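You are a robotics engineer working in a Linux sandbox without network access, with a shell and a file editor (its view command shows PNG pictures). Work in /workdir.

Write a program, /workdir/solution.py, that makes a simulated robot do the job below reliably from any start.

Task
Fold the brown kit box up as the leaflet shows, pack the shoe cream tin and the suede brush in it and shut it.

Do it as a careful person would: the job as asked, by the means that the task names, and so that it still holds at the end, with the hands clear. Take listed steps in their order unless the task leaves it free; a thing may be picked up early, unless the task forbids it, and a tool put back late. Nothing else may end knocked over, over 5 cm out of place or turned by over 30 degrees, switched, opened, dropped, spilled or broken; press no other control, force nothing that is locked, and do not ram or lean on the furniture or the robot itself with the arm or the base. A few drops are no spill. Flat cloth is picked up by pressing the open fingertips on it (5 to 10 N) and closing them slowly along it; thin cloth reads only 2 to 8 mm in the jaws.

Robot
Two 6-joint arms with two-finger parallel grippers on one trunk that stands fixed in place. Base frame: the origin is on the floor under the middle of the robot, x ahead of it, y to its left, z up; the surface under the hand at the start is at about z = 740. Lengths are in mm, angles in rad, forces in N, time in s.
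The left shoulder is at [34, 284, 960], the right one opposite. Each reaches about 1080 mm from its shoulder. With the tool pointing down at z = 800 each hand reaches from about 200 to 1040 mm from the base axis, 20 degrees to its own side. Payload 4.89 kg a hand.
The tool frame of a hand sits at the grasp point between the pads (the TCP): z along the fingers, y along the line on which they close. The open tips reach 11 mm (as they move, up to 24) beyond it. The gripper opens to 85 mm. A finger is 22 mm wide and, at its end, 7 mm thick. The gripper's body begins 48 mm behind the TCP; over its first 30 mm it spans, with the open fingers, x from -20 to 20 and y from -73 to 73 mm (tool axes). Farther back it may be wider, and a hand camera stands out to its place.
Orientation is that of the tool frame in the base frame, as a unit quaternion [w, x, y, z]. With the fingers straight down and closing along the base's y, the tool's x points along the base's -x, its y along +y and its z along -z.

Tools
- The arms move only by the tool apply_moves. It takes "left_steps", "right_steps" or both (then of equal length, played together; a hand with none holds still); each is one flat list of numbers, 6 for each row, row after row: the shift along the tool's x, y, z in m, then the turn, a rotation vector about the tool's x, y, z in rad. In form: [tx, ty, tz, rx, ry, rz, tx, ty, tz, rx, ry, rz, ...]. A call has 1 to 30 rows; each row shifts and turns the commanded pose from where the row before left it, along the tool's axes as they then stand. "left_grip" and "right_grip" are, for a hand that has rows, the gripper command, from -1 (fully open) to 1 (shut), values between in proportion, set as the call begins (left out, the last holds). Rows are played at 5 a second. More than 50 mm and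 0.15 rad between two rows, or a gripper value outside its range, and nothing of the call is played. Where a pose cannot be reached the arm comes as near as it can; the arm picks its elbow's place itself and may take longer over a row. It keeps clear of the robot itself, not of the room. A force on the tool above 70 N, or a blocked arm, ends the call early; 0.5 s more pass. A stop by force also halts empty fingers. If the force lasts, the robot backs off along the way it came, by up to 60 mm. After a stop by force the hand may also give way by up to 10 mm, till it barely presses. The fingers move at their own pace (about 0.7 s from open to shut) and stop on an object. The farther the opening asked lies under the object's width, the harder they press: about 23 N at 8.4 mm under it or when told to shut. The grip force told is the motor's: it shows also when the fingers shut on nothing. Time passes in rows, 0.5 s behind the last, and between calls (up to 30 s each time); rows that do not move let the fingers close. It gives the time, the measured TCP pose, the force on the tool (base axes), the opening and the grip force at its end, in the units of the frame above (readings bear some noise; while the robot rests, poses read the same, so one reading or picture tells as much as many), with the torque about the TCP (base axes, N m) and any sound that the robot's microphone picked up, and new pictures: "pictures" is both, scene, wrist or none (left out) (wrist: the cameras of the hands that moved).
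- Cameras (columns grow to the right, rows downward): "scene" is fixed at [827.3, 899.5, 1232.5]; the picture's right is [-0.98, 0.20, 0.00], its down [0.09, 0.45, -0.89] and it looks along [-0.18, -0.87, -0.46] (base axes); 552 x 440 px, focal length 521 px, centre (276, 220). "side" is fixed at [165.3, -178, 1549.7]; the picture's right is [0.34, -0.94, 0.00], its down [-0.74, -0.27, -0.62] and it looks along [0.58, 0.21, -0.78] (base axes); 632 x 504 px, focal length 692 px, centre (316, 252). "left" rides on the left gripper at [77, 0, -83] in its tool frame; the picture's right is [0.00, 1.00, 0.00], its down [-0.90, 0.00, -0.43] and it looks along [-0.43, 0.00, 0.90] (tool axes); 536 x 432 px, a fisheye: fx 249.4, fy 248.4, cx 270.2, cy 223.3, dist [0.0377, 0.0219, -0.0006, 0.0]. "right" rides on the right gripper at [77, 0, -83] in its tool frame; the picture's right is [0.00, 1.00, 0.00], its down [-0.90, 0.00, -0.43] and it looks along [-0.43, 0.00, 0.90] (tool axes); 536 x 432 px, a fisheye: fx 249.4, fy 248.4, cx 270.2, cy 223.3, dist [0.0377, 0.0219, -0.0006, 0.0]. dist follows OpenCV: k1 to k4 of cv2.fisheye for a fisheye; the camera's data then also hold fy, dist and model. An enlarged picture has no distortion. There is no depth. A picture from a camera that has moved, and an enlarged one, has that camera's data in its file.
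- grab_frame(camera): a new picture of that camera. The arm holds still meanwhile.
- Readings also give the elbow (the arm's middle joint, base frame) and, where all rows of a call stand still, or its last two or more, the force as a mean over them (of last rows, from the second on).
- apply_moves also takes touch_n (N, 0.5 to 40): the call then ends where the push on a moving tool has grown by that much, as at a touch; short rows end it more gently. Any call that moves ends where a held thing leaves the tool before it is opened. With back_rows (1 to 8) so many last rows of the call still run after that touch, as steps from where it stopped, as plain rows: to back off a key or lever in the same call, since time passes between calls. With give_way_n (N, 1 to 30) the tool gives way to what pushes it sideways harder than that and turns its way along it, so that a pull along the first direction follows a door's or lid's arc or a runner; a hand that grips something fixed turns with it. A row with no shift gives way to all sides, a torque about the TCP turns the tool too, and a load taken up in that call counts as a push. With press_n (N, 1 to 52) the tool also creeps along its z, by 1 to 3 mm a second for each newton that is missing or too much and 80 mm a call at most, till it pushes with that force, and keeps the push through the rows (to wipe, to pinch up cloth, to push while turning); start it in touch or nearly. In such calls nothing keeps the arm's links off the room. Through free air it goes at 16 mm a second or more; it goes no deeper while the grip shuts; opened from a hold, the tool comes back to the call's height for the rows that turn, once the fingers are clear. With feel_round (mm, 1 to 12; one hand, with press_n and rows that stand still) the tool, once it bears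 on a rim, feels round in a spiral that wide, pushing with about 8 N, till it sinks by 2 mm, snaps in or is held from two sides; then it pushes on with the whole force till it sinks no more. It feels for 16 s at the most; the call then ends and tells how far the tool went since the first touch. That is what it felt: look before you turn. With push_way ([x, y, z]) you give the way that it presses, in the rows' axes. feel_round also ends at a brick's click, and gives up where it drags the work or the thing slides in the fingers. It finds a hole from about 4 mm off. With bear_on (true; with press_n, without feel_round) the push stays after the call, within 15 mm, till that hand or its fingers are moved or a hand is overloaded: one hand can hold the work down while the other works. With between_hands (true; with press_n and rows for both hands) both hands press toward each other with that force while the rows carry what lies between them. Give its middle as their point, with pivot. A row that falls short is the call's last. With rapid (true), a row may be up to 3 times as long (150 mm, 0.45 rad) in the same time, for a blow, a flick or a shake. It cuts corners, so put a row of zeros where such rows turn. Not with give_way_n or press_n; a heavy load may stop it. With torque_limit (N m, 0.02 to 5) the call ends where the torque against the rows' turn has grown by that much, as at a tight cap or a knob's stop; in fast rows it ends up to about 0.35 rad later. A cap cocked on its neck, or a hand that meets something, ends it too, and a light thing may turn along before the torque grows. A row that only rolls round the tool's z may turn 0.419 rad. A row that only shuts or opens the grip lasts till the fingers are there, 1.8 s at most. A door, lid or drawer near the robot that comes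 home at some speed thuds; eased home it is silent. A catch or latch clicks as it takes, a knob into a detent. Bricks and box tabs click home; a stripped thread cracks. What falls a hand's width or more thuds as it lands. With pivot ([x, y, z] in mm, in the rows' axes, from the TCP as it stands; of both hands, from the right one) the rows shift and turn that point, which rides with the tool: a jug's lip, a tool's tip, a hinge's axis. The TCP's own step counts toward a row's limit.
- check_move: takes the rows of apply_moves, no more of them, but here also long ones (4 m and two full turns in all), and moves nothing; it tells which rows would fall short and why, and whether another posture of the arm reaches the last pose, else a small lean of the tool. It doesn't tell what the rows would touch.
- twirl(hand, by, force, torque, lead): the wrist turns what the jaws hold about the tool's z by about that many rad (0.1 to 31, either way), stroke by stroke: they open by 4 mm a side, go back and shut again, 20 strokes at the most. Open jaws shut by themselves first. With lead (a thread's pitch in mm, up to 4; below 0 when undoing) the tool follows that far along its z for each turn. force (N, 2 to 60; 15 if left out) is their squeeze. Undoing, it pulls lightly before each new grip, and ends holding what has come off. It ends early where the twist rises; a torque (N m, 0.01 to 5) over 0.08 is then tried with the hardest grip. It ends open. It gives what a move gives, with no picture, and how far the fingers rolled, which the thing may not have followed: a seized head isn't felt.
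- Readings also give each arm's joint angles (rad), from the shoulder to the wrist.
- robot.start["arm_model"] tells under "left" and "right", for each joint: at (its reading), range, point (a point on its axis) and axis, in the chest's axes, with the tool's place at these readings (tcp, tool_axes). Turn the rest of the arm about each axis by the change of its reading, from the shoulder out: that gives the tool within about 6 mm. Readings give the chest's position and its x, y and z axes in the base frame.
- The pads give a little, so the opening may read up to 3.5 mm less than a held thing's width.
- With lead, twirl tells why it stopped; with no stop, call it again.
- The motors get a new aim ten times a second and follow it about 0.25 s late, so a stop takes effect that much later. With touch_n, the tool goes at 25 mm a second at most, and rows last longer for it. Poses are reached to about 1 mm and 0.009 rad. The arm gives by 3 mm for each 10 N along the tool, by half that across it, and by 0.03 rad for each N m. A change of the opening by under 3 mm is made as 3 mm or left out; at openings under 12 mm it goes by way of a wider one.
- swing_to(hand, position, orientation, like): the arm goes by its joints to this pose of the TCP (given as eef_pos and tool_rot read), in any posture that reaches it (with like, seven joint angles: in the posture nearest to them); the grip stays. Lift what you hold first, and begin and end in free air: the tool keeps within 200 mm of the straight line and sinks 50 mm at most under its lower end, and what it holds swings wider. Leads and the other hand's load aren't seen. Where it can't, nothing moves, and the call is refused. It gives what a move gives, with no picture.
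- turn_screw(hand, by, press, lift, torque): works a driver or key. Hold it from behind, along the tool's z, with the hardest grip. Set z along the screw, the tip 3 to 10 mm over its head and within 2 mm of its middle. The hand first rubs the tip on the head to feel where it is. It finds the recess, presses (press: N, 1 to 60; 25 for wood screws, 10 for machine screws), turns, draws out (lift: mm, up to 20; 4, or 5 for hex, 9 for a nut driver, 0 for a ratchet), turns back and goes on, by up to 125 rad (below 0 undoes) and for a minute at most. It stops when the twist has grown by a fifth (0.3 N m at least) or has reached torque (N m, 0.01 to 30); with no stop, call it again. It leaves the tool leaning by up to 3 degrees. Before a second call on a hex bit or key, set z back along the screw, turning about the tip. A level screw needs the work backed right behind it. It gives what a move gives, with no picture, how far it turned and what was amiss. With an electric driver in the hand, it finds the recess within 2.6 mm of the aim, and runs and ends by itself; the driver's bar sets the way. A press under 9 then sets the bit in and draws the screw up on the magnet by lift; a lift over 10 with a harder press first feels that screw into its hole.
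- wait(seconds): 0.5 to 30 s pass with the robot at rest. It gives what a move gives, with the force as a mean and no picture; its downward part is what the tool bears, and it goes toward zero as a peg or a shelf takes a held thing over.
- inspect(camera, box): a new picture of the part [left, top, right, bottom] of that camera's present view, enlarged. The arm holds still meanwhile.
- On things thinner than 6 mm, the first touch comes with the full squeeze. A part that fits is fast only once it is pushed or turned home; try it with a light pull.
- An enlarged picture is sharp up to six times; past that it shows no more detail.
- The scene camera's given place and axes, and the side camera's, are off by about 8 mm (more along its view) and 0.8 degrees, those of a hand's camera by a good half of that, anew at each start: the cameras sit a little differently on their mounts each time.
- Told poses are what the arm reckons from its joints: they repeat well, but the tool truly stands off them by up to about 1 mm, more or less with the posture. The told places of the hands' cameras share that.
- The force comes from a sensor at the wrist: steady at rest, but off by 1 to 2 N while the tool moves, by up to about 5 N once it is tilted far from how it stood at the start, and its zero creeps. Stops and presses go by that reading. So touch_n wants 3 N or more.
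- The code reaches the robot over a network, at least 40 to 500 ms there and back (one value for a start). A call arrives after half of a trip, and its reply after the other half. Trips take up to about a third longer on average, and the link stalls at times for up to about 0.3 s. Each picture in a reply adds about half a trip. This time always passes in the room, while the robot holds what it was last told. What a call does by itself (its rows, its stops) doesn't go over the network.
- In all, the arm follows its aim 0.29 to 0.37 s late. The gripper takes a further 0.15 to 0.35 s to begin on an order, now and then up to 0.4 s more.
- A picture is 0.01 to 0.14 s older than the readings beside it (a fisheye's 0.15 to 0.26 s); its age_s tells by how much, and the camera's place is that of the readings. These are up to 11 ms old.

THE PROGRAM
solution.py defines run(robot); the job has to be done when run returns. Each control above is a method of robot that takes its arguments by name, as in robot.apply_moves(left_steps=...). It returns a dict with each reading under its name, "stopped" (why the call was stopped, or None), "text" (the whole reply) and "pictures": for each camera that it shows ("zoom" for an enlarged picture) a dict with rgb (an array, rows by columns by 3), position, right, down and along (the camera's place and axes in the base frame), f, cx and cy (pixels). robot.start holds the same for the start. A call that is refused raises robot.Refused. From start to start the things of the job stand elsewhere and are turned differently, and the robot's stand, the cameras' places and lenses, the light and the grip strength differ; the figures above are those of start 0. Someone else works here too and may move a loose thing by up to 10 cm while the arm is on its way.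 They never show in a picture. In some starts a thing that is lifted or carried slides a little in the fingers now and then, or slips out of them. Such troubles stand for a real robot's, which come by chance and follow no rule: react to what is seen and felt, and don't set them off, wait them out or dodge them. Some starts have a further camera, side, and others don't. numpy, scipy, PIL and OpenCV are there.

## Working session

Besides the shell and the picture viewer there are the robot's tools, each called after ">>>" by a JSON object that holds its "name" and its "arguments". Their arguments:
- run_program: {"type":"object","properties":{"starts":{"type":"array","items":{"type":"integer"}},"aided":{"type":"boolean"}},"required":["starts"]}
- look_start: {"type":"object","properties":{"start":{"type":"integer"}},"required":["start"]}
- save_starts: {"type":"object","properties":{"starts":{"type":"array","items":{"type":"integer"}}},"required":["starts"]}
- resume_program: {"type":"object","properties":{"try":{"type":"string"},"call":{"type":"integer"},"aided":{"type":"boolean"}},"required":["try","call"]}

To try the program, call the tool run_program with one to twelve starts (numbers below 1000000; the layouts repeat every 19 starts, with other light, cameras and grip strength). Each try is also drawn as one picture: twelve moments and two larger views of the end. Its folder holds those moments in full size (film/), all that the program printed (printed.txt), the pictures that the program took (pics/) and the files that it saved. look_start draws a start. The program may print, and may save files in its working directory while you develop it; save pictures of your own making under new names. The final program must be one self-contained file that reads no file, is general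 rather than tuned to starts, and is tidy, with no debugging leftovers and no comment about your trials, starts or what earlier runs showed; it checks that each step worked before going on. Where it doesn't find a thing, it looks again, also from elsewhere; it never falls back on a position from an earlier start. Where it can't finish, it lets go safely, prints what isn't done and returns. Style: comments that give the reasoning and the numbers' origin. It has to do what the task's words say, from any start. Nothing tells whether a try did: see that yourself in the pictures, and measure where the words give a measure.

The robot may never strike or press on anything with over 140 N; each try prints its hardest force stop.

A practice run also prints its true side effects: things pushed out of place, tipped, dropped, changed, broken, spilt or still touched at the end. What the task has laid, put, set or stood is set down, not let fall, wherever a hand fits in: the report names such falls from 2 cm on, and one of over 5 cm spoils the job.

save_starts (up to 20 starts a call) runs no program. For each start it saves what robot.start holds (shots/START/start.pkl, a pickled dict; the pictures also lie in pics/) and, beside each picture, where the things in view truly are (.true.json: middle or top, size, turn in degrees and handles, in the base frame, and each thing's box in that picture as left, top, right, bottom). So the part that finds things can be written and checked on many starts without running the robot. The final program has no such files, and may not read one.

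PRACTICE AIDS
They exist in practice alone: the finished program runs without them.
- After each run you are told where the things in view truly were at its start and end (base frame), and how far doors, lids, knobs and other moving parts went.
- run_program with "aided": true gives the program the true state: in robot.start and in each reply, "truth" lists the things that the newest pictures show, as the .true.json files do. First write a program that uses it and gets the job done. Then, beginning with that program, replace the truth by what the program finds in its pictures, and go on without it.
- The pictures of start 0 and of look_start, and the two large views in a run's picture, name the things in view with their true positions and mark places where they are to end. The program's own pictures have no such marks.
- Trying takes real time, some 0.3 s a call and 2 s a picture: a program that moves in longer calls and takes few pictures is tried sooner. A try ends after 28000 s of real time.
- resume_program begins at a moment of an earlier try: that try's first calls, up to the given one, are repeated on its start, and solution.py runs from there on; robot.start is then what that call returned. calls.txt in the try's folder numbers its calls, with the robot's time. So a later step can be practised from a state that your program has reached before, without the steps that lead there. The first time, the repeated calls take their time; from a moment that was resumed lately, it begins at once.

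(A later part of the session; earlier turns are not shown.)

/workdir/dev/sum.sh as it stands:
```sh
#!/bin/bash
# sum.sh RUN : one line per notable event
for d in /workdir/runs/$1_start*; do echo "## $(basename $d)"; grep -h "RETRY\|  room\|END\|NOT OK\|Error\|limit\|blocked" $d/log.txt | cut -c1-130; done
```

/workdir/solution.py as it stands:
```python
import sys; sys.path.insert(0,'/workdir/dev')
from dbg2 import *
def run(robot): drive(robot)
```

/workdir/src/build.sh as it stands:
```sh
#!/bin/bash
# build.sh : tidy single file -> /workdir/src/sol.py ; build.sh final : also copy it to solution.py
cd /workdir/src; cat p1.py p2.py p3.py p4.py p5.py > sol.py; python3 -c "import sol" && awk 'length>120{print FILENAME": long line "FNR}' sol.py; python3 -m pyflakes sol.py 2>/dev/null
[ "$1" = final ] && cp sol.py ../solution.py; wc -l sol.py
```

>>> {"name": "run_program", "arguments": {"starts": [38,39,41,50,52,56], "aided": true}}

```text
start 38: the program ran to its end; ended at 906 s after 387 calls; force stops 0; side effects: none; picture: runs/056_start38/film.png
truly, at the start (base frame, mm): brown kit box middle [744.0, 85.0, 741.0], turned -39.0 degrees; shoe cream tin middle [503.0, -90.0, 750.0], turned -163.0 degrees; brown kit box inside top [746.0, 86.0, 743.0], turned -39.0 degrees; suede brush middle [561.0, -218.0, 752.0], turned -169.0 degrees; brown kit box left back ear middle [717.0, 245.0, 741.0], turned to 0.0 degrees (shut 90.0, open 0.0); brown kit box left side middle [650.0, 162.0, 741.0], turned to 0.0 degrees (shut 90.0, open 0.0); brown kit box left lid wing middle [792.0, 320.0, 741.0], turned to 0.0 degrees (shut 90.0, open 0.0); leaflet middle [879.0, -190.0, 873.0], turned -138.0 degrees; brown kit box back wall middle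 [812.0, 168.0, 741.0], turned to -0.0 degrees (shut 90.0, open 0.0); brown kit box left front ear middle [582.0, 78.0, 741.0], turned to -0.0 degrees (shut 90.0, open 0.0); brown kit box lid middle [877.0, 247.0, 741.0], turned to 0.0 degrees (shut 90.0, open 0.0); brown kit box front wall middle [677.0, 2.0, 741.0], turned to -0.0 degrees (shut 90.0, open 0.0); brown kit box wall top middle [659.0, -21.0, 741.0], turned to -0.0 degrees (shut 90.0, open 0.0); brown kit box right front ear middle [771.0, -76.0, 741.0], turned to -0.0 degrees (shut 90.0, open 0.0); brown kit box inner wall middle [641.0, -43.0, 741.0], turned to -0.0 degrees (shut 90.0, open 0.0); brown kit box lid flap middle [938.0, 323.0, 741.0], turned to 0.0 degrees (shut 90.0, open 0.0)
truly, at the end (base frame, mm): brown kit box middle [675.0, -21.0, 741.0], turned -9.0 degrees; shoe cream tin middle [638.0, -17.0, 753.0], turned -22.0 degrees; brown kit box inside top [676.0, -19.0, 743.0], turned -9.0 degrees; suede brush middle [722.0, -29.0, 755.0], turned 82.0 degrees; brown kit box wall top middle [663.0, -99.0, 793.0], turned to 90.0 degrees (shut 90.0, open 0.0); brown kit box lid middle [677.0, -14.0, 792.0], turned to 92.5 degrees (shut 90.0, open 0.0); brown kit box lid flap middle [664.0, -90.0, 771.0], turned to 87.2 degrees (shut 90.0, open 0.0); brown kit box inner wall middle [663.0, -95.0, 767.0], turned to 89.2 degrees (shut 90.0, open 0.0); brown kit box front wall middle [662.0, -102.0, 767.0], turned to 89.4 degrees (shut 90.0, open 0.0); brown kit box right front ear middle [730.0, -109.0, 767.0], turned to 89.6 degrees (shut 90.0, open 0.0); brown kit box left front ear middle [597.0, -88.0, 766.0], turned to 89.6 degrees (shut 90.0, open 0.0); brown kit box right lid wing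 middle [767.0, -32.0, 773.0], turned to 90.0 degrees (shut 90.0, open 0.0); brown kit box left lid wing middle [586.0, -3.0, 773.0], turned to 92.0 degrees (shut 90.0, open 0.0); brown kit box right side middle [771.0, -37.0, 767.0], turned to 89.3 degrees (shut 90.0, open 0.0); brown kit box left side middle [581.0, -6.0, 767.0], turned to 91.1 degrees (shut 90.0, open 0.0); brown kit box back wall middle [689.0, 61.0, 767.0], turned to 87.5 degrees (shut 90.0, open 0.0)
truly, parts that move: brown kit box left back ear turns from 90 (shut) to 0 (open) degrees: 0 at the start, -21.1 to 162.6 on the way, 89.5 at the end; brown kit box left side turns from 90 (shut) to 0 (open) degrees: 0 at the start, 0 to 144 on the way, 91.1 at the end; brown kit box left lid wing turns from 90 (shut) to 0 (open) degrees: 0 at the start, 0 to 166 on the way, 92 at the end; brown kit box back wall turns from 90 (shut) to 0 (open) degrees: -0 at the start, -0.3 to 90.5 on the way, 87.5 at the end; brown kit box left front ear turns from 90 (shut) to 0 (open) degrees: -0 at the start, -21.2 to 165 on the way, 89.6 at the end; brown kit box lid turns from 90 (shut) to 0 (open) degrees: 0 at the start, -0.5 to 92.5 on the way, 92.5 at the end; brown kit box front wall turns from 90 (shut) to 0 (open) degrees: -0 at the start, -0 to 91.3 on the way, 89.4 at the end; brown kit box wall top turns from 90 (shut) to 0 (open) degrees: -0 at the start, -0 to 98.3 on the way, 90 at the end

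start 39: the program ran to its end; ended at 850 s after 366 calls; force stops 0; side effects: none; picture: runs/056_start39/film.png
truly, at the start (base frame, mm): brown kit box middle [572.0, 124.0, 741.0], turned -59.0 degrees; shoe cream tin middle [348.0, -55.0, 750.0], turned -171.0 degrees; brown kit box inside top [573.0, 125.0, 743.0], turned -59.0 degrees; suede brush middle [432.0, -131.0, 752.0], turned 176.0 degrees; leaflet middle [754.0, -131.0, 873.0], turned -143.0 degrees; brown kit box left back ear middle [600.0, 284.0, 741.0], turned to 0.0 degrees (shut 90.0, open 0.0); brown kit box back wall middle [664.0, 179.0, 741.0], turned to -0.0 degrees (shut 90.0, open 0.0); brown kit box left lid wing middle [697.0, 329.0, 741.0], turned to 0.0 degrees (shut 90.0, open 0.0); brown kit box lid middle [751.0, 232.0, 741.0], turned to 0.0 degrees (shut 90.0, open 0.0); brown kit box left side middle [509.0, 229.0, 741.0], turned to 0.0 degrees (shut 90.0, open 0.0); brown kit box lid flap middle [835.0, 282.0, 741.0], turned to 0.0 degrees (shut 90.0, open 0.0); brown kit box right back ear middle [726.0, 74.0, 741.0], turned to 0.0 degrees (shut 90.0, open 0.0); brown kit box right lid wing middle [811.0, 138.0, 741.0], turned to 0.0 degrees (shut 90.0, open 0.0); brown kit box right front ear middle [542.0, -36.0, 741.0], turned to -0.0 degrees (shut 90.0, open 0.0); brown kit box left front ear middle [417.0, 173.0, 741.0], turned to -0.0 degrees (shut 90.0, open 0.0); brown kit box right side middle [635.0, 19.0, 741.0], turned to 0.0 degrees (shut 90.0, open 0.0)
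truly, at the end (base frame, mm): brown kit box middle [566.0, 118.0, 741.0], turned -59.0 degrees; shoe cream tin middle [547.0, 149.0, 753.0], turned -80.0 degrees; brown kit box inside top [567.0, 119.0, 743.0], turned -59.0 degrees; suede brush middle [589.0, 80.0, 755.0], turned -148.0 degrees; brown kit box wall top middle [499.0, 77.0, 793.0], turned to 89.5 degrees (shut 90.0, open 0.0); brown kit box lid middle [572.0, 122.0, 792.0], turned to 92.5 degrees (shut 90.0, open 0.0); brown kit box lid flap middle [506.0, 81.0, 771.0], turned to 87.2 degrees (shut 90.0, open 0.0); brown kit box inner wall middle [502.0, 79.0, 767.0], turned to 89.7 degrees (shut 90.0, open 0.0); brown kit box front wall middle [496.0, 75.0, 767.0], turned to 89.4 degrees (shut 90.0, open 0.0); brown kit box right front ear middle [534.0, 19.0, 767.0], turned to 89.6 degrees (shut 90.0, open 0.0); brown kit box left front ear middle [464.0, 134.0, 767.0], turned to 89.6 degrees (shut 90.0, open 0.0); brown kit box left lid wing middle [521.0, 198.0, 773.0], turned to 91.1 degrees (shut 90.0, open 0.0); brown kit box right lid wing middle [617.0, 42.0, 773.0], turned to 90.6 degrees (shut 90.0, open 0.0); brown kit box left side middle [516.0, 200.0, 767.0], turned to 90.5 degrees (shut 90.0, open 0.0); brown kit box right side middle [616.0, 35.0, 767.0], turned to 89.3 degrees (shut 90.0, open 0.0); brown kit box back wall middle [636.0, 161.0, 767.0], turned to 87.5 degrees (shut 90.0, open 0.0)
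truly, parts that move: brown kit box left back ear turns from 90 (shut) to 0 (open) degrees: 0 at the start, -23.1 to 161.3 on the way, 89.5 at the end; brown kit box back wall turns from 90 (shut) to 0 (open) degrees: -0 at the start, -0 to 90.5 on the way, 87.5 at the end; brown kit box left lid wing turns from 90 (shut) to 0 (open) degrees: 0 at the start, 0 to 164.7 on the way, 91.1 at the end; brown kit box lid turns from 90 (shut) to 0 (open) degrees: 0 at the start, -0.5 to 92.5 on the way, 92.5 at the end; brown kit box left side turns from 90 (shut) to 0 (open) degrees: 0 at the start, 0 to 144.7 on the way, 90.5 at the end; brown kit box lid flap turns from 90 (shut) to 0 (open) degrees: 0 at the start, 0 to 123 on the way, 87.2 at the end; brown kit box right back ear turns from 90 (shut) to 0 (open) degrees: 0 at the start, -12.9 to 161.1 on the way, 89.4 at the end; brown kit box right lid wing turns from 90 (shut) to 0 (open) degrees: 0 at the start, 0 to 164.8 on the way, 90.6 at the end

start 41: the program ran to its end; ended at 818 s after 363 calls; force stops 0; side effects: none; picture: runs/056_start41/film.png
truly, at the start (base frame, mm): brown kit box middle [630.0, 25.0, 741.0], turned -69.0 degrees; shoe cream tin middle [416.0, -151.0, 750.0], turned -99.0 degrees; brown kit box inside top [631.0, 26.0, 743.0], turned -69.0 degrees; suede brush middle [484.0, -266.0, 752.0], turned 136.0 degrees; brown kit box left side middle [586.0, 139.0, 741.0], turned to 0.0 degrees (shut 90.0, open 0.0); brown kit box left front ear middle [486.0, 101.0, 741.0], turned to -0.0 degrees (shut 90.0, open 0.0); brown kit box front wall middle [529.0, -13.0, 741.0], turned to -0.0 degrees (shut 90.0, open 0.0); brown kit box left back ear middle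 [686.0, 177.0, 741.0], turned to 0.0 degrees (shut 90.0, open 0.0); brown kit box wall top middle [502.0, -23.0, 741.0], turned to -0.0 degrees (shut 90.0, open 0.0); brown kit box inner wall middle [476.0, -33.0, 741.0], turned to -0.0 degrees (shut 90.0, open 0.0); brown kit box back wall middle [730.0, 63.0, 741.0], turned to -0.0 degrees (shut 90.0, open 0.0); brown kit box right side middle [673.0, -89.0, 741.0], turned to 0.0 degrees (shut 90.0, open 0.0); brown kit box left lid wing middle [789.0, 205.0, 741.0], turned to 0.0 degrees (shut 90.0, open 0.0); brown kit box right front ear middle [573.0, -127.0, 741.0], turned to -0.0 degrees (shut 90.0, open 0.0); brown kit box lid middle [825.0, 100.0, 741.0], turned to 0.0 degrees (shut 90.0, open 0.0); brown kit box right back ear middle [773.0, -51.0, 741.0], turned to 0.0 degrees (shut 90.0, open 0.0)
truly, at the end (base frame, mm): brown kit box middle [626.0, 21.0, 741.0], turned -68.0 degrees; shoe cream tin middle [610.0, 57.0, 753.0], turned -17.0 degrees; brown kit box inside top [628.0, 21.0, 743.0], turned -68.0 degrees; suede brush middle [641.0, -23.0, 755.0], turned 22.0 degrees; brown kit box wall top middle [554.0, -9.0, 792.0], turned to 90.6 degrees (shut 90.0, open 0.0); brown kit box lid middle [633.0, 23.0, 792.0], turned to 92.5 degrees (shut 90.0, open 0.0); brown kit box lid flap middle [561.0, -6.0, 771.0], turned to 87.1 degrees (shut 90.0, open 0.0); brown kit box inner wall middle [557.0, -7.0, 767.0], turned to 88.6 degrees (shut 90.0, open 0.0); brown kit box front wall middle [550.0, -10.0, 767.0], turned to 89.4 degrees (shut 90.0, open 0.0); brown kit box right front ear middle [579.0, -71.0, 767.0], turned to 89.6 degrees (shut 90.0, open 0.0); brown kit box left front ear middle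 [529.0, 54.0, 767.0], turned to 89.6 degrees (shut 90.0, open 0.0); brown kit box right lid wing middle [664.0, -63.0, 773.0], turned to 92.3 degrees (shut 90.0, open 0.0); brown kit box left lid wing middle [596.0, 107.0, 773.0], turned to 91.5 degrees (shut 90.0, open 0.0); brown kit box right side middle [662.0, -69.0, 767.0], turned to 90.8 degrees (shut 90.0, open 0.0); brown kit box left side middle [591.0, 110.0, 767.0], turned to 90.6 degrees (shut 90.0, open 0.0); brown kit box back wall middle [703.0, 51.0, 767.0], turned to 87.5 degrees (shut 90.0, open 0.0)
truly, parts that move: brown kit box left side turns from 90 (shut) to 0 (open) degrees: 0 at the start, 0 to 145.5 on the way, 90.6 at the end; brown kit box left front ear turns from 90 (shut) to 0 (open) degrees: -0 at the start, -25.2 to 163.2 on the way, 89.6 at the end; brown kit box front wall turns from 90 (shut) to 0 (open) degrees: -0 at the start, -0 to 91.3 on the way, 89.4 at the end; brown kit box left back ear turns from 90 (shut) to 0 (open) degrees: 0 at the start, -25.1 to 163 on the way, 89.5 at the end; brown kit box wall top turns from 90 (shut) to 0 (open) degrees: -0 at the start, -0 to 98.4 on the way, 90.6 at the end; brown kit box inner wall turns from 90 (shut) to 0 (open) degrees: -0 at the start, -0 to 109.1 on the way, 88.6 at the end; brown kit box back wall turns from 90 (shut) to 0 (open) degrees: -0 at the start, -0 to 90.5 on the way, 87.5 at the end; brown kit box right side turns from 90 (shut) to 0 (open) degrees: 0 at the start, 0 to 142.9 on the way, 90.8 at the end

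start 50: the program ran to its end; ended at 818 s after 375 calls; force stops 0; side effects: none; picture: runs/056_start50/film.png
truly, at the start (base frame, mm): brown kit box middle [662.0, 108.0, 741.0], turned -55.0 degrees; shoe cream tin middle [406.0, -55.0, 750.0], turned -131.0 degrees; brown kit box inside top [663.0, 109.0, 743.0], turned -55.0 degrees; suede brush middle [493.0, -112.0, 752.0], turned 170.0 degrees; brown kit box left side middle [592.0, 208.0, 741.0], turned to 0.0 degrees (shut 90.0, open 0.0); brown kit box left front ear middle [504.0, 146.0, 741.0], turned to -0.0 degrees (shut 90.0, open 0.0); brown kit box left back ear middle [680.0, 269.0, 741.0], turned to 0.0 degrees (shut 90.0, open 0.0); leaflet middle [843.0, -141.0, 873.0], turned -150.0 degrees; brown kit box front wall middle [574.0, 46.0, 741.0], turned to -0.0 degrees (shut 90.0, open 0.0); brown kit box wall top middle [551.0, 30.0, 741.0], turned to -0.0 degrees (shut 90.0, open 0.0); brown kit box right front ear middle [644.0, -54.0, 741.0], turned to -0.0 degrees (shut 90.0, open 0.0); brown kit box inner wall middle [527.0, 14.0, 741.0], turned to -0.0 degrees (shut 90.0, open 0.0); brown kit box back wall middle [750.0, 169.0, 741.0], turned to -0.0 degrees (shut 90.0, open 0.0); brown kit box right side middle [732.0, 8.0, 741.0], turned to 0.0 degrees (shut 90.0, open 0.0); brown kit box left lid wing middle [772.0, 321.0, 741.0], turned to 0.0 degrees (shut 90.0, open 0.0); brown kit box lid middle [834.0, 228.0, 741.0], turned to 0.0 degrees (shut 90.0, open 0.0)
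truly, at the end (base frame, mm): brown kit box middle [630.0, 131.0, 741.0], turned -55.0 degrees; shoe cream tin middle [607.0, 163.0, 753.0], turned -36.0 degrees; brown kit box inside top [632.0, 132.0, 743.0], turned -55.0 degrees; suede brush middle [656.0, 95.0, 755.0], turned -145.0 degrees; brown kit box wall top middle [566.0, 86.0, 793.0], turned to 89.3 degrees (shut 90.0, open 0.0); brown kit box lid middle [636.0, 135.0, 792.0], turned to 92.5 degrees (shut 90.0, open 0.0); brown kit box lid flap middle [573.0, 91.0, 771.0], turned to 87.2 degrees (shut 90.0, open 0.0); brown kit box inner wall middle [569.0, 88.0, 768.0], turned to 89.9 degrees (shut 90.0, open 0.0); brown kit box front wall middle [563.0, 84.0, 767.0], turned to 89.4 degrees (shut 90.0, open 0.0); brown kit box left front ear middle [528.0, 141.0, 766.0], turned to 89.6 degrees (shut 90.0, open 0.0); brown kit box right front ear middle [604.0, 30.0, 767.0], turned to 89.6 degrees (shut 90.0, open 0.0); brown kit box left lid wing middle [581.0, 209.0, 773.0], turned to 90.0 degrees (shut 90.0, open 0.0); brown kit box right lid wing middle [686.0, 57.0, 773.0], turned to 90.0 degrees (shut 90.0, open 0.0); brown kit box left side middle [576.0, 210.0, 767.0], turned to 91.3 degrees (shut 90.0, open 0.0); brown kit box right side middle [685.0, 51.0, 767.0], turned to 89.3 degrees (shut 90.0, open 0.0); brown kit box back wall middle [698.0, 178.0, 767.0], turned to 87.5 degrees (shut 90.0, open 0.0)
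truly, parts that move: brown kit box left side turns from 90 (shut) to 0 (open) degrees: 0 at the start, 0 to 142.8 on the way, 91.3 at the end; brown kit box left front ear turns from 90 (shut) to 0 (open) degrees: -0 at the start, -17.9 to 162.4 on the way, 89.6 at the end; brown kit box left back ear turns from 90 (shut) to 0 (open) degrees: 0 at the start, -17.9 to 164.4 on the way, 89.5 at the end; brown kit box front wall turns from 90 (shut) to 0 (open) degrees: -0 at the start, -0 to 91.2 on the way, 89.4 at the end; brown kit box wall top turns from 90 (shut) to 0 (open) degrees: -0 at the start, -0 to 98.1 on the way, 89.3 at the end; brown kit box right front ear turns from 90 (shut) to 0 (open) degrees: -0 at the start, -19 to 162.3 on the way, 89.6 at the end; brown kit box inner wall turns from 90 (shut) to 0 (open) degrees: -0 at the start, -0 to 108.7 on the way, 89.9 at the end; brown kit box back wall turns from 90 (shut) to 0 (open) degrees: -0 at the start, -0 to 90.5 on the way, 87.5 at the end

start 52: the program ran to its end; ended at 746 s after 351 calls; force stops 0; side effects: none; picture: runs/056_start52/film.png
truly, at the start (base frame, mm): brown kit box middle [697.0, 6.0, 741.0], turned -53.0 degrees; shoe cream tin middle [445.0, -166.0, 750.0], turned -126.0 degrees; brown kit box inside top [698.0, 7.0, 743.0], turned -53.0 degrees; suede brush middle [588.0, -245.0, 752.0], turned 109.0 degrees; brown kit box left front ear middle [537.0, 39.0, 741.0], turned to -0.0 degrees (shut 90.0, open 0.0); brown kit box left side middle [623.0, 104.0, 741.0], turned to 0.0 degrees (shut 90.0, open 0.0); brown kit box front wall middle [611.0, -58.0, 741.0], turned to -0.0 degrees (shut 90.0, open 0.0); brown kit box left back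 ear middle [709.0, 168.0, 741.0], turned to 0.0 degrees (shut 90.0, open 0.0); brown kit box wall top middle [588.0, -76.0, 741.0], turned to -0.0 degrees (shut 90.0, open 0.0); brown kit box inner wall middle [565.0, -93.0, 741.0], turned to -0.0 degrees (shut 90.0, open 0.0); leaflet middle [872.0, -255.0, 873.0], turned -148.0 degrees; brown kit box back wall middle [782.0, 70.0, 741.0], turned to -0.0 degrees (shut 90.0, open 0.0); brown kit box right front ear middle [684.0, -156.0, 741.0], turned to -0.0 degrees (shut 90.0, open 0.0); brown kit box left lid wing middle [800.0, 223.0, 741.0], turned to 0.0 degrees (shut 90.0, open 0.0); brown kit box right side middle [770.0, -92.0, 741.0], turned to 0.0 degrees (shut 90.0, open 0.0); brown kit box lid middle [864.0, 131.0, 741.0], turned to 0.0 degrees (shut 90.0, open 0.0)
truly, at the end (base frame, mm): brown kit box middle [685.0, 5.0, 741.0], turned -54.0 degrees; shoe cream tin middle [664.0, 35.0, 753.0], turned -30.0 degrees; brown kit box inside top [686.0, 6.0, 743.0], turned -54.0 degrees; suede brush middle [711.0, -33.0, 755.0], turned 35.0 degrees; brown kit box wall top middle [621.0, -41.0, 792.0], turned to 90.8 degrees (shut 90.0, open 0.0); brown kit box lid middle [691.0, 9.0, 792.0], turned to 92.5 degrees (shut 90.0, open 0.0); brown kit box lid flap middle [628.0, -36.0, 771.0], turned to 87.2 degrees (shut 90.0, open 0.0); brown kit box inner wall middle [624.0, -39.0, 767.0], turned to 88.4 degrees (shut 90.0, open 0.0); brown kit box front wall middle [618.0, -43.0, 767.0], turned to 89.4 degrees (shut 90.0, open 0.0); brown kit box right front ear middle [660.0, -96.0, 767.0], turned to 89.6 degrees (shut 90.0, open 0.0); brown kit box left front ear middle [582.0, 14.0, 767.0], turned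 to 89.6 degrees (shut 90.0, open 0.0); brown kit box right lid wing middle [742.0, -68.0, 773.0], turned to 87.9 degrees (shut 90.0, open 0.0); brown kit box left lid wing middle [635.0, 82.0, 773.0], turned to 90.2 degrees (shut 90.0, open 0.0); brown kit box right side middle [741.0, -74.0, 767.0], turned to 89.3 degrees (shut 90.0, open 0.0); brown kit box left side middle [629.0, 83.0, 767.0], turned to 90.3 degrees (shut 90.0, open 0.0); brown kit box back wall middle [752.0, 53.0, 767.0], turned to 87.5 degrees (shut 90.0, open 0.0)
truly, parts that move: brown kit box left front ear turns from 90 (shut) to 0 (open) degrees: -0 at the start, -17.2 to 159.8 on the way, 89.6 at the end; brown kit box left side turns from 90 (shut) to 0 (open) degrees: 0 at the start, 0 to 142.5 on the way, 90.3 at the end; brown kit box front wall turns from 90 (shut) to 0 (open) degrees: -0 at the start, -0 to 91.2 on the way, 89.4 at the end; brown kit box left back ear turns from 90 (shut) to 0 (open) degrees: 0 at the start, -17.1 to 161.5 on the way, 89.5 at the end; brown kit box wall top turns from 90 (shut) to 0 (open) degrees: -0 at the start, -0 to 98 on the way, 90.8 at the end; brown kit box inner wall turns from 90 (shut) to 0 (open) degrees: -0 at the start, -0 to 108.5 on the way, 88.4 at the end; brown kit box back wall turns from 90 (shut) to 0 (open) degrees: -0 at the start, -0 to 90.5 on the way, 87.5 at the end; brown kit box right front ear turns from 90 (shut) to 0 (open) degrees: -0 at the start, -12.6 to 161.6 on the way, 89.6 at the end

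start 56: the program ran to its end; ended at 1036 s after 441 calls; force stops 0; side effects: none; picture: runs/056_start56/film.png
truly, at the start (base frame, mm): brown kit box middle [480.0, 155.0, 741.0], turned 31.0 degrees; shoe cream tin middle [479.0, -120.0, 750.0], turned -63.0 degrees; brown kit box inside top [479.0, 157.0, 743.0], turned 31.0 degrees; suede brush middle [623.0, -130.0, 752.0], turned -62.0 degrees; leaflet middle [819.0, 258.0, 873.0], turned -93.0 degrees; brown kit box inner wall middle [564.0, 14.0, 741.0], turned to -0.0 degrees (shut 90.0, open 0.0); brown kit box right back ear middle [530.0, 310.0, 741.0], turned to 0.0 degrees (shut 90.0, open 0.0); brown kit box wall top middle [550.0, 38.0, 741.0], turned to -0.0 degrees (shut 90.0, open 0.0); brown kit box right lid wing middle [467.0, 395.0, 741.0], turned to 0.0 degrees (shut 90.0, open 0.0); brown kit box left front ear middle [430.0, 0.0, 741.0], turned to -0.0 degrees (shut 90.0, open 0.0); brown kit box right side middle [585.0, 218.0, 741.0], turned to 0.0 degrees (shut 90.0, open 0.0); brown kit box front wall middle [535.0, 63.0, 741.0], turned to -0.0 degrees (shut 90.0, open 0.0); brown kit box right front ear middle [640.0, 126.0, 741.0], turned to -0.0 degrees (shut 90.0, open 0.0); brown kit box back wall middle [425.0, 247.0, 741.0], turned to -0.0 degrees (shut 90.0, open 0.0); brown kit box lid middle [372.0, 335.0, 741.0], turned to -0.0 degrees (shut 90.0, open 0.0)
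truly, at the end (base frame, mm): brown kit box middle [524.0, 146.0, 741.0], turned 22.0 degrees; shoe cream tin middle [490.0, 133.0, 753.0], turned -72.0 degrees; brown kit box inside top [523.0, 148.0, 743.0], turned 22.0 degrees; suede brush middle [565.0, 162.0, 755.0], turned -69.0 degrees; brown kit box wall top middle [553.0, 73.0, 792.0], turned to 91.0 degrees (shut 90.0, open 0.0); brown kit box lid middle [521.0, 153.0, 792.0], turned to 92.6 degrees (shut 90.0, open 0.0); brown kit box lid flap middle [549.0, 81.0, 771.0], turned to 87.1 degrees (shut 90.0, open 0.0); brown kit box inner wall middle [551.0, 77.0, 767.0], turned to 88.2 degrees (shut 90.0, open 0.0); brown kit box front wall middle [554.0, 70.0, 767.0], turned to 89.4 degrees (shut 90.0, open 0.0); brown kit box left front ear middle [490.0, 49.0, 766.0], turned to 89.6 degrees (shut 90.0, open 0.0); brown kit box right front ear middle [615.0, 98.0, 767.0], turned to 89.6 degrees (shut 90.0, open 0.0); brown kit box left lid wing middle [438.0, 116.0, 773.0], turned to 93.1 degrees (shut 90.0, open 0.0); brown kit box right lid wing middle [607.0, 184.0, 773.0], turned to 91.6 degrees (shut 90.0, open 0.0); brown kit box left side middle [434.0, 111.0, 767.0], turned to 91.1 degrees (shut 90.0, open 0.0); brown kit box right side middle [613.0, 182.0, 767.0], turned to 90.6 degrees (shut 90.0, open 0.0); brown kit box back wall middle [493.0, 223.0, 767.0], turned to 87.5 degrees (shut 90.0, open 0.0)
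truly, parts that move: brown kit box inner wall turns from 90 (shut) to 0 (open) degrees: -0 at the start, -0 to 108.4 on the way, 88.2 at the end; brown kit box right back ear turns from 90 (shut) to 0 (open) degrees: 0 at the start, -17.3 to 161.2 on the way, 89.5 at the end; brown kit box wall top turns from 90 (shut) to 0 (open) degrees: -0 at the start, -0 to 97.8 on the way, 91 at the end; brown kit box right lid wing turns from 90 (shut) to 0 (open) degrees: 0 at the start, 0 to 165 on the way, 91.6 at the end; brown kit box left front ear turns from 90 (shut) to 0 (open) degrees: -0 at the start, -18 to 163.1 on the way, 89.6 at the end; brown kit box right side turns from 90 (shut) to 0 (open) degrees: 0 at the start, 0 to 142.6 on the way, 90.6 at the end; brown kit box front wall turns from 90 (shut) to 0 (open) degrees: -0 at the start, -0 to 91.3 on the way, 89.4 at the end; brown kit box right front ear turns from 90 (shut) to 0 (open) degrees: -0 at the start, -17.3 to 163 on the way, 89.6 at the end
```

```bash
cd /workdir; dev/sum.sh 056; grep -h "LOOK" runs/056_*/log.txt | grep -o "\[[0-9., ]*\] (" | tr -d '[(' | tr -d ']' | awk '{print $NF}' | sort -n | head -12 | tr '\n' ' '
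```

```text
## 056_start38
  room carry (-43.7,-9.6,10.0)
  room carry (41.1,-114.5,20.0)
  room carry (0.0,0.0,0.0)
END 387 t=905 BW=88 FW=89 IW=89 LFE=90 LW=92 LS=91 LID=92 FLAP=87 RFE=90 RW=90 RS=89 WT=90
## 056_start39
  room carry (0.0,0.0,-0.0)
END 366 t=849 BW=88 FW=89 IW=90 LFE=90 LW=91 LS=90 LID=92 FLAP=87 RFE=90 RW=91 RS=89 WT=90
## 056_start41
  room carry (0.0,0.0,-0.0)
END 363 t=816 BW=88 FW=89 IW=89 LFE=90 LW=92 LS=91 LID=92 FLAP=87 RFE=90 RW=92 RS=91 WT=91
## 056_start50
  room carry (-27.8,-5.0,-0.0)
  room carry (0.0,0.0,0.0)
END 375 t=817 BW=88 FW=89 IW=90 LFE=90 LW=90 LS=91 LID=92 FLAP=87 RFE=90 RW=90 RS=89 WT=89
## 056_start52
END 351 t=745 BW=88 FW=89 IW=88 LFE=90 LW=90 LS=90 LID=92 FLAP=87 RFE=90 RW=88 RS=89 WT=91
## 056_start56
  room carry (24.3,-37.6,-0.0)
 RETRY left lid wing in: not yet
  room carry (0.0,0.0,-0.0)
 RETRY lid shut: the box has been moved
  room carry (10.5,17.0,-10.0)
END 441 t=1034 BW=88 FW=89 IW=88 LFE=90 LW=93 LS=91 LID=93 FLAP=87 RFE=90 RW=92 RS=91 WT=91
0.0 0.0 0.0 0.0 0.0 0.0 0.3 0.31 0.35 0.47 0.51 0.55 
```

View /workdir/runs/056_start38/film.png

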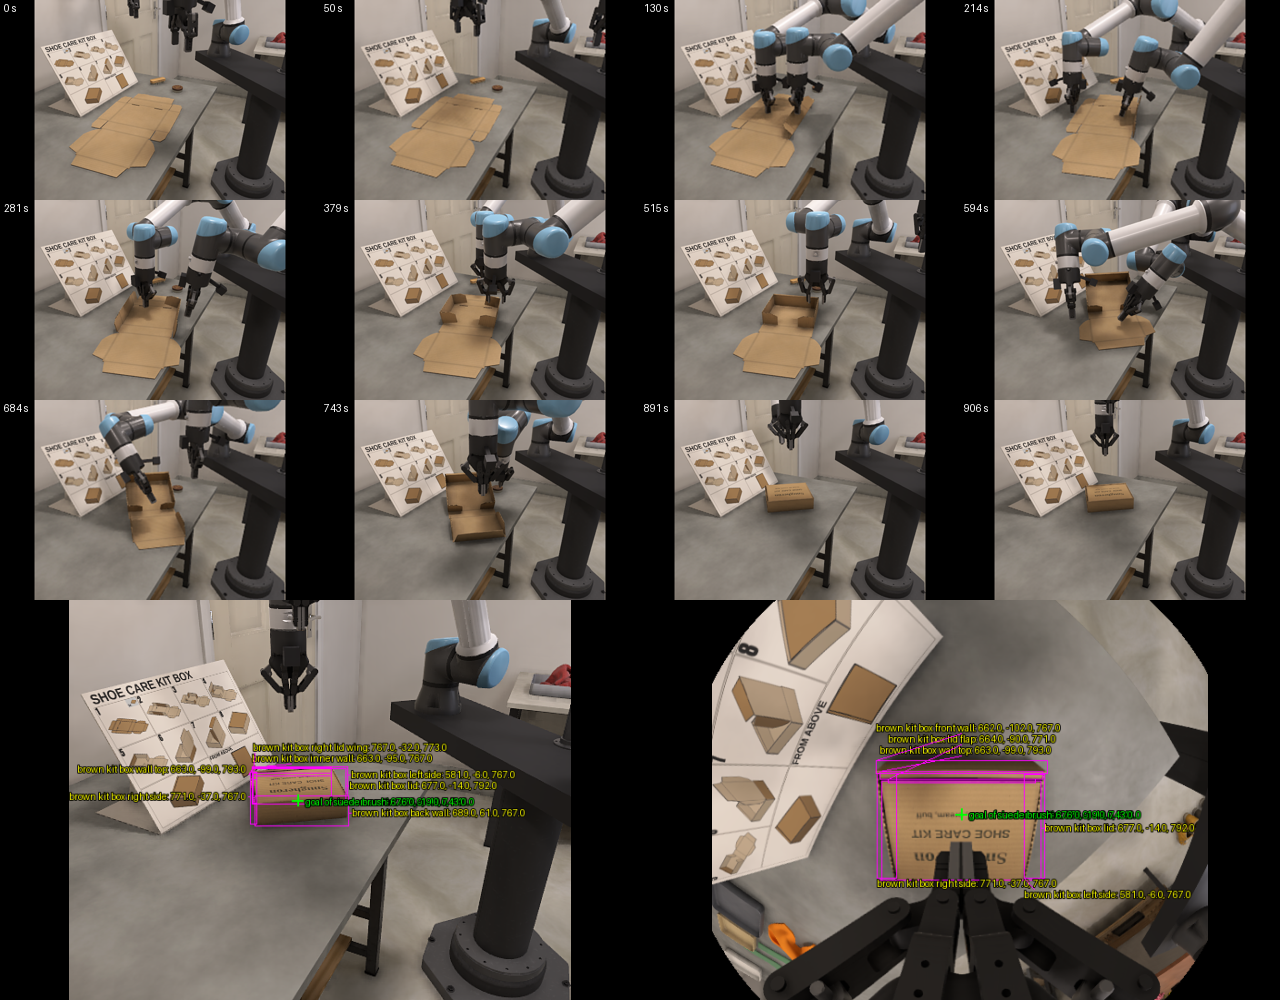

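```bash
cd /workdir && src/build.sh final; cp src/sol.py bak/sol_056.py; grep -n "==\|LOOK\|RETRY\|plan" runs/056_start56/log.txt | sed -n '30,80p' | cut -c1-170
```

```text
1823 sol.py
92: [145] LOOK b [0.95] (-0.6,1.0,0.2) d(1.0,-1.3,-0.1) 
138: [191] LOOK b [0.97, 0.97, 0.88] (1.5,2.7,-0.3) d(1.9,-1.0,0.0) FW=89/89
139:== 8 back wall up @191 t=438 cpu=47
141: plan 22 [('l', 2)]
142: [196] LOOK b [0.99] (1.6,-1.1,0.4) d(0.2,0.1,-0.4) 
148: [204] LOOK b [1.0] (-0.5,1.5,0.6) d(0.3,-0.0,-0.1) 
149: plan 19 [('r', ''), ('l', 27)]
150: [209] LOOK b [0.85] (0.6,1.0,0.0) d(-0.3,-1.1,-0.1) 
161: [223] LOOK l [0.47, 0.96] (0.5,-0.5,0.2) d(-0.9,-0.1,-0.3) BW=32/32
162:== 9 right lid wing in @223 t=532 cpu=79
163: plan 22 [('l', ''), ('r', 38)]
164: [228] LOOK l [0.0, 0.83] (-0.0,0.7,-0.0) d(-0.9,-1.0,-0.3) 
180: [246] LOOK l [0.56, 0.94] (-0.6,-0.7,0.1) d(-1.0,-0.6,-0.3) BW=32/32 RW=91/92
181:== 10 left lid wing in @246 t=583 cpu=82
182: plan 22 [('r', ''), ('l', 38)]
183: [259] LOOK l [0.05, 0.59, 0.11, 0.59, 0.42, 0.93] (-1.2,-0.3,-0.2) d(0.2,-0.3,-0.1) 
205: [284] LOOK l [0.56, 0.91] (-0.2,-4.1,-0.2) d(-0.7,-0.1,-0.3) BW=31/30 LW=-0/0
206: RETRY left lid wing in: not yet
207: [288] LOOK l [0.19, 0.92] (-0.1,0.0,0.0) d(-0.6,-0.2,-0.3) 
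208: plan 22 [('r', ''), ('l', 38)]
210: [293] LOOK l [0.03, 0.63] (1.1,0.1,0.2) d(-1.7,-0.3,-0.5) 
228: [314] LOOK l [0.57, 0.91] (-0.0,0.8,-0.2) d(-0.7,-0.2,-0.2) BW=30/30 LW=94/94
229:== 11 lid flap in @314 t=746 cpu=102
230: plan 22 [('l', ''), ('r', 27)]
231: [319] LOOK l [0.0, 0.9] (-0.6,-1.0,-0.1) d(-0.1,0.8,-0.2) 
246: [336] LOOK l [0.88, 0.96] (0.1,1.4,0.2) d(-1.1,-2.2,-0.4) BW=30/30 FLAP=68/68
247:== 12 tray set down @336 t=793 cpu=106
249: plan 22 [('l', 2)]
250: [341] LOOK l [0.23, 0.94] (-0.8,-1.9,0.0) d(-0.3,-0.1,-0.3) 
256: [349] LOOK b [0.99, 0.74] (0.4,1.5,0.8) d(0.4,-0.2,-0.3) 
257:== 13 suede brush packed @349 t=823 cpu=109
258: plan 12 [('l', 0)]
263: [359] LOOK b [0.9] (0.7,0.3,-0.0) d(-0.4,-0.4,-0.3) 
269:== 14 shoe cream tin packed @364 t=856 cpu=116
270: plan 22 [('r', 0)]
275: [375] LOOK b [0.98] (-0.4,-0.1,-0.2) d(-0.0,-0.3,-0.0) 
281:== 15 lid shut @380 t=897 cpu=117
282: plan 5 [('l', ''), ('r', '')]
283: [385] LOOK b [0.84, 0.47] (-0.9,-15.6,-0.2) d(-0.0,-0.6,-0.1) FLAP=67/76
284: RETRY lid shut: the box has been moved
285: [389] LOOK b [0.98, 0.51] (0.2,-0.3,0.1) d(-0.4,-0.5,-0.1) 
287: plan 12 [('l', 2)]
288: [393] LOOK b [0.97, 0.65] (0.2,-0.6,0.2) d(-0.4,0.6,-0.4) 
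294: [401] LOOK b [1.0, 0.73] (0.3,-0.5,0.3) d(0.1,0.6,-0.5) 
295: plan 22 [('l', ''), ('r', '')]
296: [406] LOOK b [0.73, 0.35] (-0.7,3.2,-0.1) d(0.7,-3.1,-0.3) 
317: [430] LOOK b [0.97] (1.1,-2.8,-0.0) d(0.1,-0.5,-0.1) BW=86/87 LID=91/90
318:== 16 lid pressed home @430 t=1017 cpu=136
319: plan 22 [('l', 0)]
320: [434] LOOK b [1.0] (-0.3,-0.5,-0.0) d(0.3,0.1,-0.1) 
325: [441] LOOK b [0.99] (0.1,0.1,0.1) d(0.2,0.1,-0.2) BW=87/88 LID=91/93
```

```bash
cd /workdir && grep -h "LOOK" runs/056_*/log.txt | grep -E "\[[0-9.]+, |\[0\.[0-6]" | cut -c1-150 | head -50
```

```text
 [202] LOOK b [0.98, 0.97, 0.89] (1.5,-0.5,-0.3) d(0.0,1.2,-0.3) FW=90/89
 [234] LOOK l [0.5, 0.95] (-0.6,-0.5,-0.0) d(-0.8,2.4,-0.4) BW=31/31
 [240] LOOK l [0.0, 0.86] (0.7,0.6,-0.0) d(-1.6,1.7,-0.5) 
 [258] LOOK l [0.71, 0.95] (-0.5,-0.5,0.0) d(-1.9,1.2,-0.4) BW=31/31 RW=90/90
 [264] LOOK l [0.11, 0.86] (-1.1,0.5,-0.2) d(-0.7,0.8,-0.2) 
 [282] LOOK l [0.65, 0.92] (0.6,-1.4,0.2) d(-1.4,1.4,-0.5) BW=30/30 LW=93/92
 [287] LOOK l [0.0, 0.92] (1.2,0.1,0.3) d(-2.6,1.3,-0.8) 
 [305] LOOK l [0.89, 0.99] (-0.9,-0.4,-0.2) d(-1.8,0.2,-0.5) BW=31/30 FLAP=68/67
 [309] LOOK l [0.43, 0.97] (-1.0,0.0,-0.1) d(-0.8,0.1,-0.5) 
 [317] LOOK b [0.95, 0.0] (0.3,0.3,0.4) d(-0.9,0.9,-0.5) 
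 [352] LOOK b [0.86, 0.0] (0.3,0.5,0.1) d(-1.6,0.7,-0.5) 
 [188] LOOK b [0.95, 0.95, 0.9] (0.7,-0.0,0.1) d(-0.0,1.2,-0.1) FW=91/89 WT=53/90 IW=50/89
 [207] LOOK l [0.44, 0.92] (-0.0,-0.3,0.0) d(-0.4,0.5,-0.3) BW=32/32
 [214] LOOK l [0.12, 0.93] (0.4,0.2,-0.0) d(-0.7,0.2,-0.2) 
 [233] LOOK l [0.75, 0.96] (-0.9,-0.8,-0.1) d(0.0,0.4,-0.1) BW=29/30 RW=90/91
 [240] LOOK l [0.0, 0.9] (0.5,-0.3,-0.2) d(-0.5,0.8,0.1) 
 [258] LOOK l [0.6, 0.93] (0.7,-0.3,0.0) d(-0.4,0.6,-0.0) BW=29/30 LW=92/92
 [263] LOOK l [0.3, 0.84] (-1.6,-0.6,-0.2) d(1.2,1.2,0.2) 
 [282] LOOK l [0.69, 0.91] (1.1,-0.1,0.3) d(0.7,0.0,0.1) BW=29/29 FLAP=68/68
 [287] LOOK l [0.21, 0.97] (0.4,0.6,0.2) d(0.3,-0.6,-0.1) 
 [295] LOOK b [0.97, 0.64] (0.1,0.7,0.3) d(0.4,0.4,-0.2) 
 [331] LOOK b [0.85, 0.3] (-0.2,0.8,-0.0) d(0.1,0.1,-0.1) 
 [188] LOOK b [0.92, 0.92, 0.89] (0.8,-1.0,0.2) d(-1.5,2.8,-0.3) FW=91/89
 [207] LOOK l [0.25, 0.91] (-0.3,-0.3,-0.1) d(-0.7,1.3,-0.3) BW=31/32
 [212] LOOK l [0.12, 0.93] (0.7,0.2,-0.1) d(-1.6,1.0,-0.2) 
 [231] LOOK l [0.41, 0.92] (-0.7,-0.4,0.1) d(-1.3,1.5,-0.1) BW=31/31 RW=95/92
 [236] LOOK l [0.12, 0.95] (0.1,0.8,-0.1) d(-1.4,0.8,-0.0) 
 [254] LOOK l [0.39, 0.91] (0.1,-0.6,0.0) d(-0.8,1.2,-0.1) BW=31/31 LW=93/92
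 [259] LOOK l [0.14, 0.92] (1.3,-0.6,0.3) d(-2.1,1.8,-0.4) 
 [277] LOOK l [0.56, 0.94] (1.7,0.5,0.2) d(-3.4,-0.1,-0.5) BW=30/31 FLAP=69/68
 [281] LOOK l [0.31, 0.93] (-0.7,-1.1,-0.0) d(-2.6,1.0,-0.5) 
 [289] LOOK b [0.91, 0.0] (1.2,-1.1,0.2) d(-1.5,1.4,-0.2) 
 [328] LOOK b [0.75, 0.0] (0.4,0.8,0.3) d(-0.9,0.8,-0.3) 
 [200] LOOK b [0.93, 0.93, 0.91] (0.1,0.6,-0.0) d(1.3,0.3,-0.1) FW=89/89
 [220] LOOK l [0.47, 0.95] (-0.3,-0.5,0.0) d(0.5,0.4,-0.2) BW=31/31
 [225] LOOK l [0.23, 0.97] (-0.6,-0.1,-0.1) d(1.1,0.4,-0.2) 
 [244] LOOK l [0.65, 0.96] (-0.4,-0.0,0.1) d(1.2,0.4,-0.1) BW=32/31 RW=90/90
 [249] LOOK l [0.0, 0.91] (-0.0,-0.2,-0.1) d(1.3,0.6,-0.1) 
 [268] LOOK l [0.67, 0.96] (0.2,-1.4,-0.0) d(1.4,0.7,-0.0) BW=30/30 LW=123/90
 [273] LOOK l [0.0, 0.95] (-0.9,0.1,-0.2) d(2.3,0.6,0.2) LW=124/90
 [291] LOOK l [0.6, 0.77] (0.9,-1.8,0.2) d(1.9,0.2,0.2) BW=33/30 LW=124/90 FLAP=65/66
 [296] LOOK l [0.27, 0.95] (1.0,0.5,0.3) d(0.9,-0.3,-0.0) LW=125/90
 [304] LOOK b [0.85, 0.31] (-1.7,0.3,0.3) d(1.4,0.4,-0.2) LW=125/90
 [340] LOOK b [0.8, 0.0] (0.1,1.4,0.0) d(1.4,-0.2,0.1) LW=125/90
 [188] LOOK b [0.95, 0.93, 0.84] (1.7,0.0,-0.1) d(-1.7,0.4,-0.3) FW=90/89
 [207] LOOK l [0.39, 0.93] (-0.5,0.3,0.0) d(-0.8,0.1,-0.1) BW=29/30
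 [212] LOOK l [0.28, 0.76] (-0.0,-0.3,-0.1) d(-0.7,0.3,-0.0) 
 [232] LOOK l [0.58, 0.91] (-1.2,-0.5,-0.1) d(-0.6,0.3,0.1) BW=29/29 RW=89/87
 [238] LOOK l [0.22, 0.96] (-0.1,-0.1,-0.1) d(-0.5,0.4,0.2) 
 [256] LOOK l [0.39, 0.93] (0.9,-1.5,0.0) d(-1.0,1.0,-0.0) BW=28/29 LW=91/90
```

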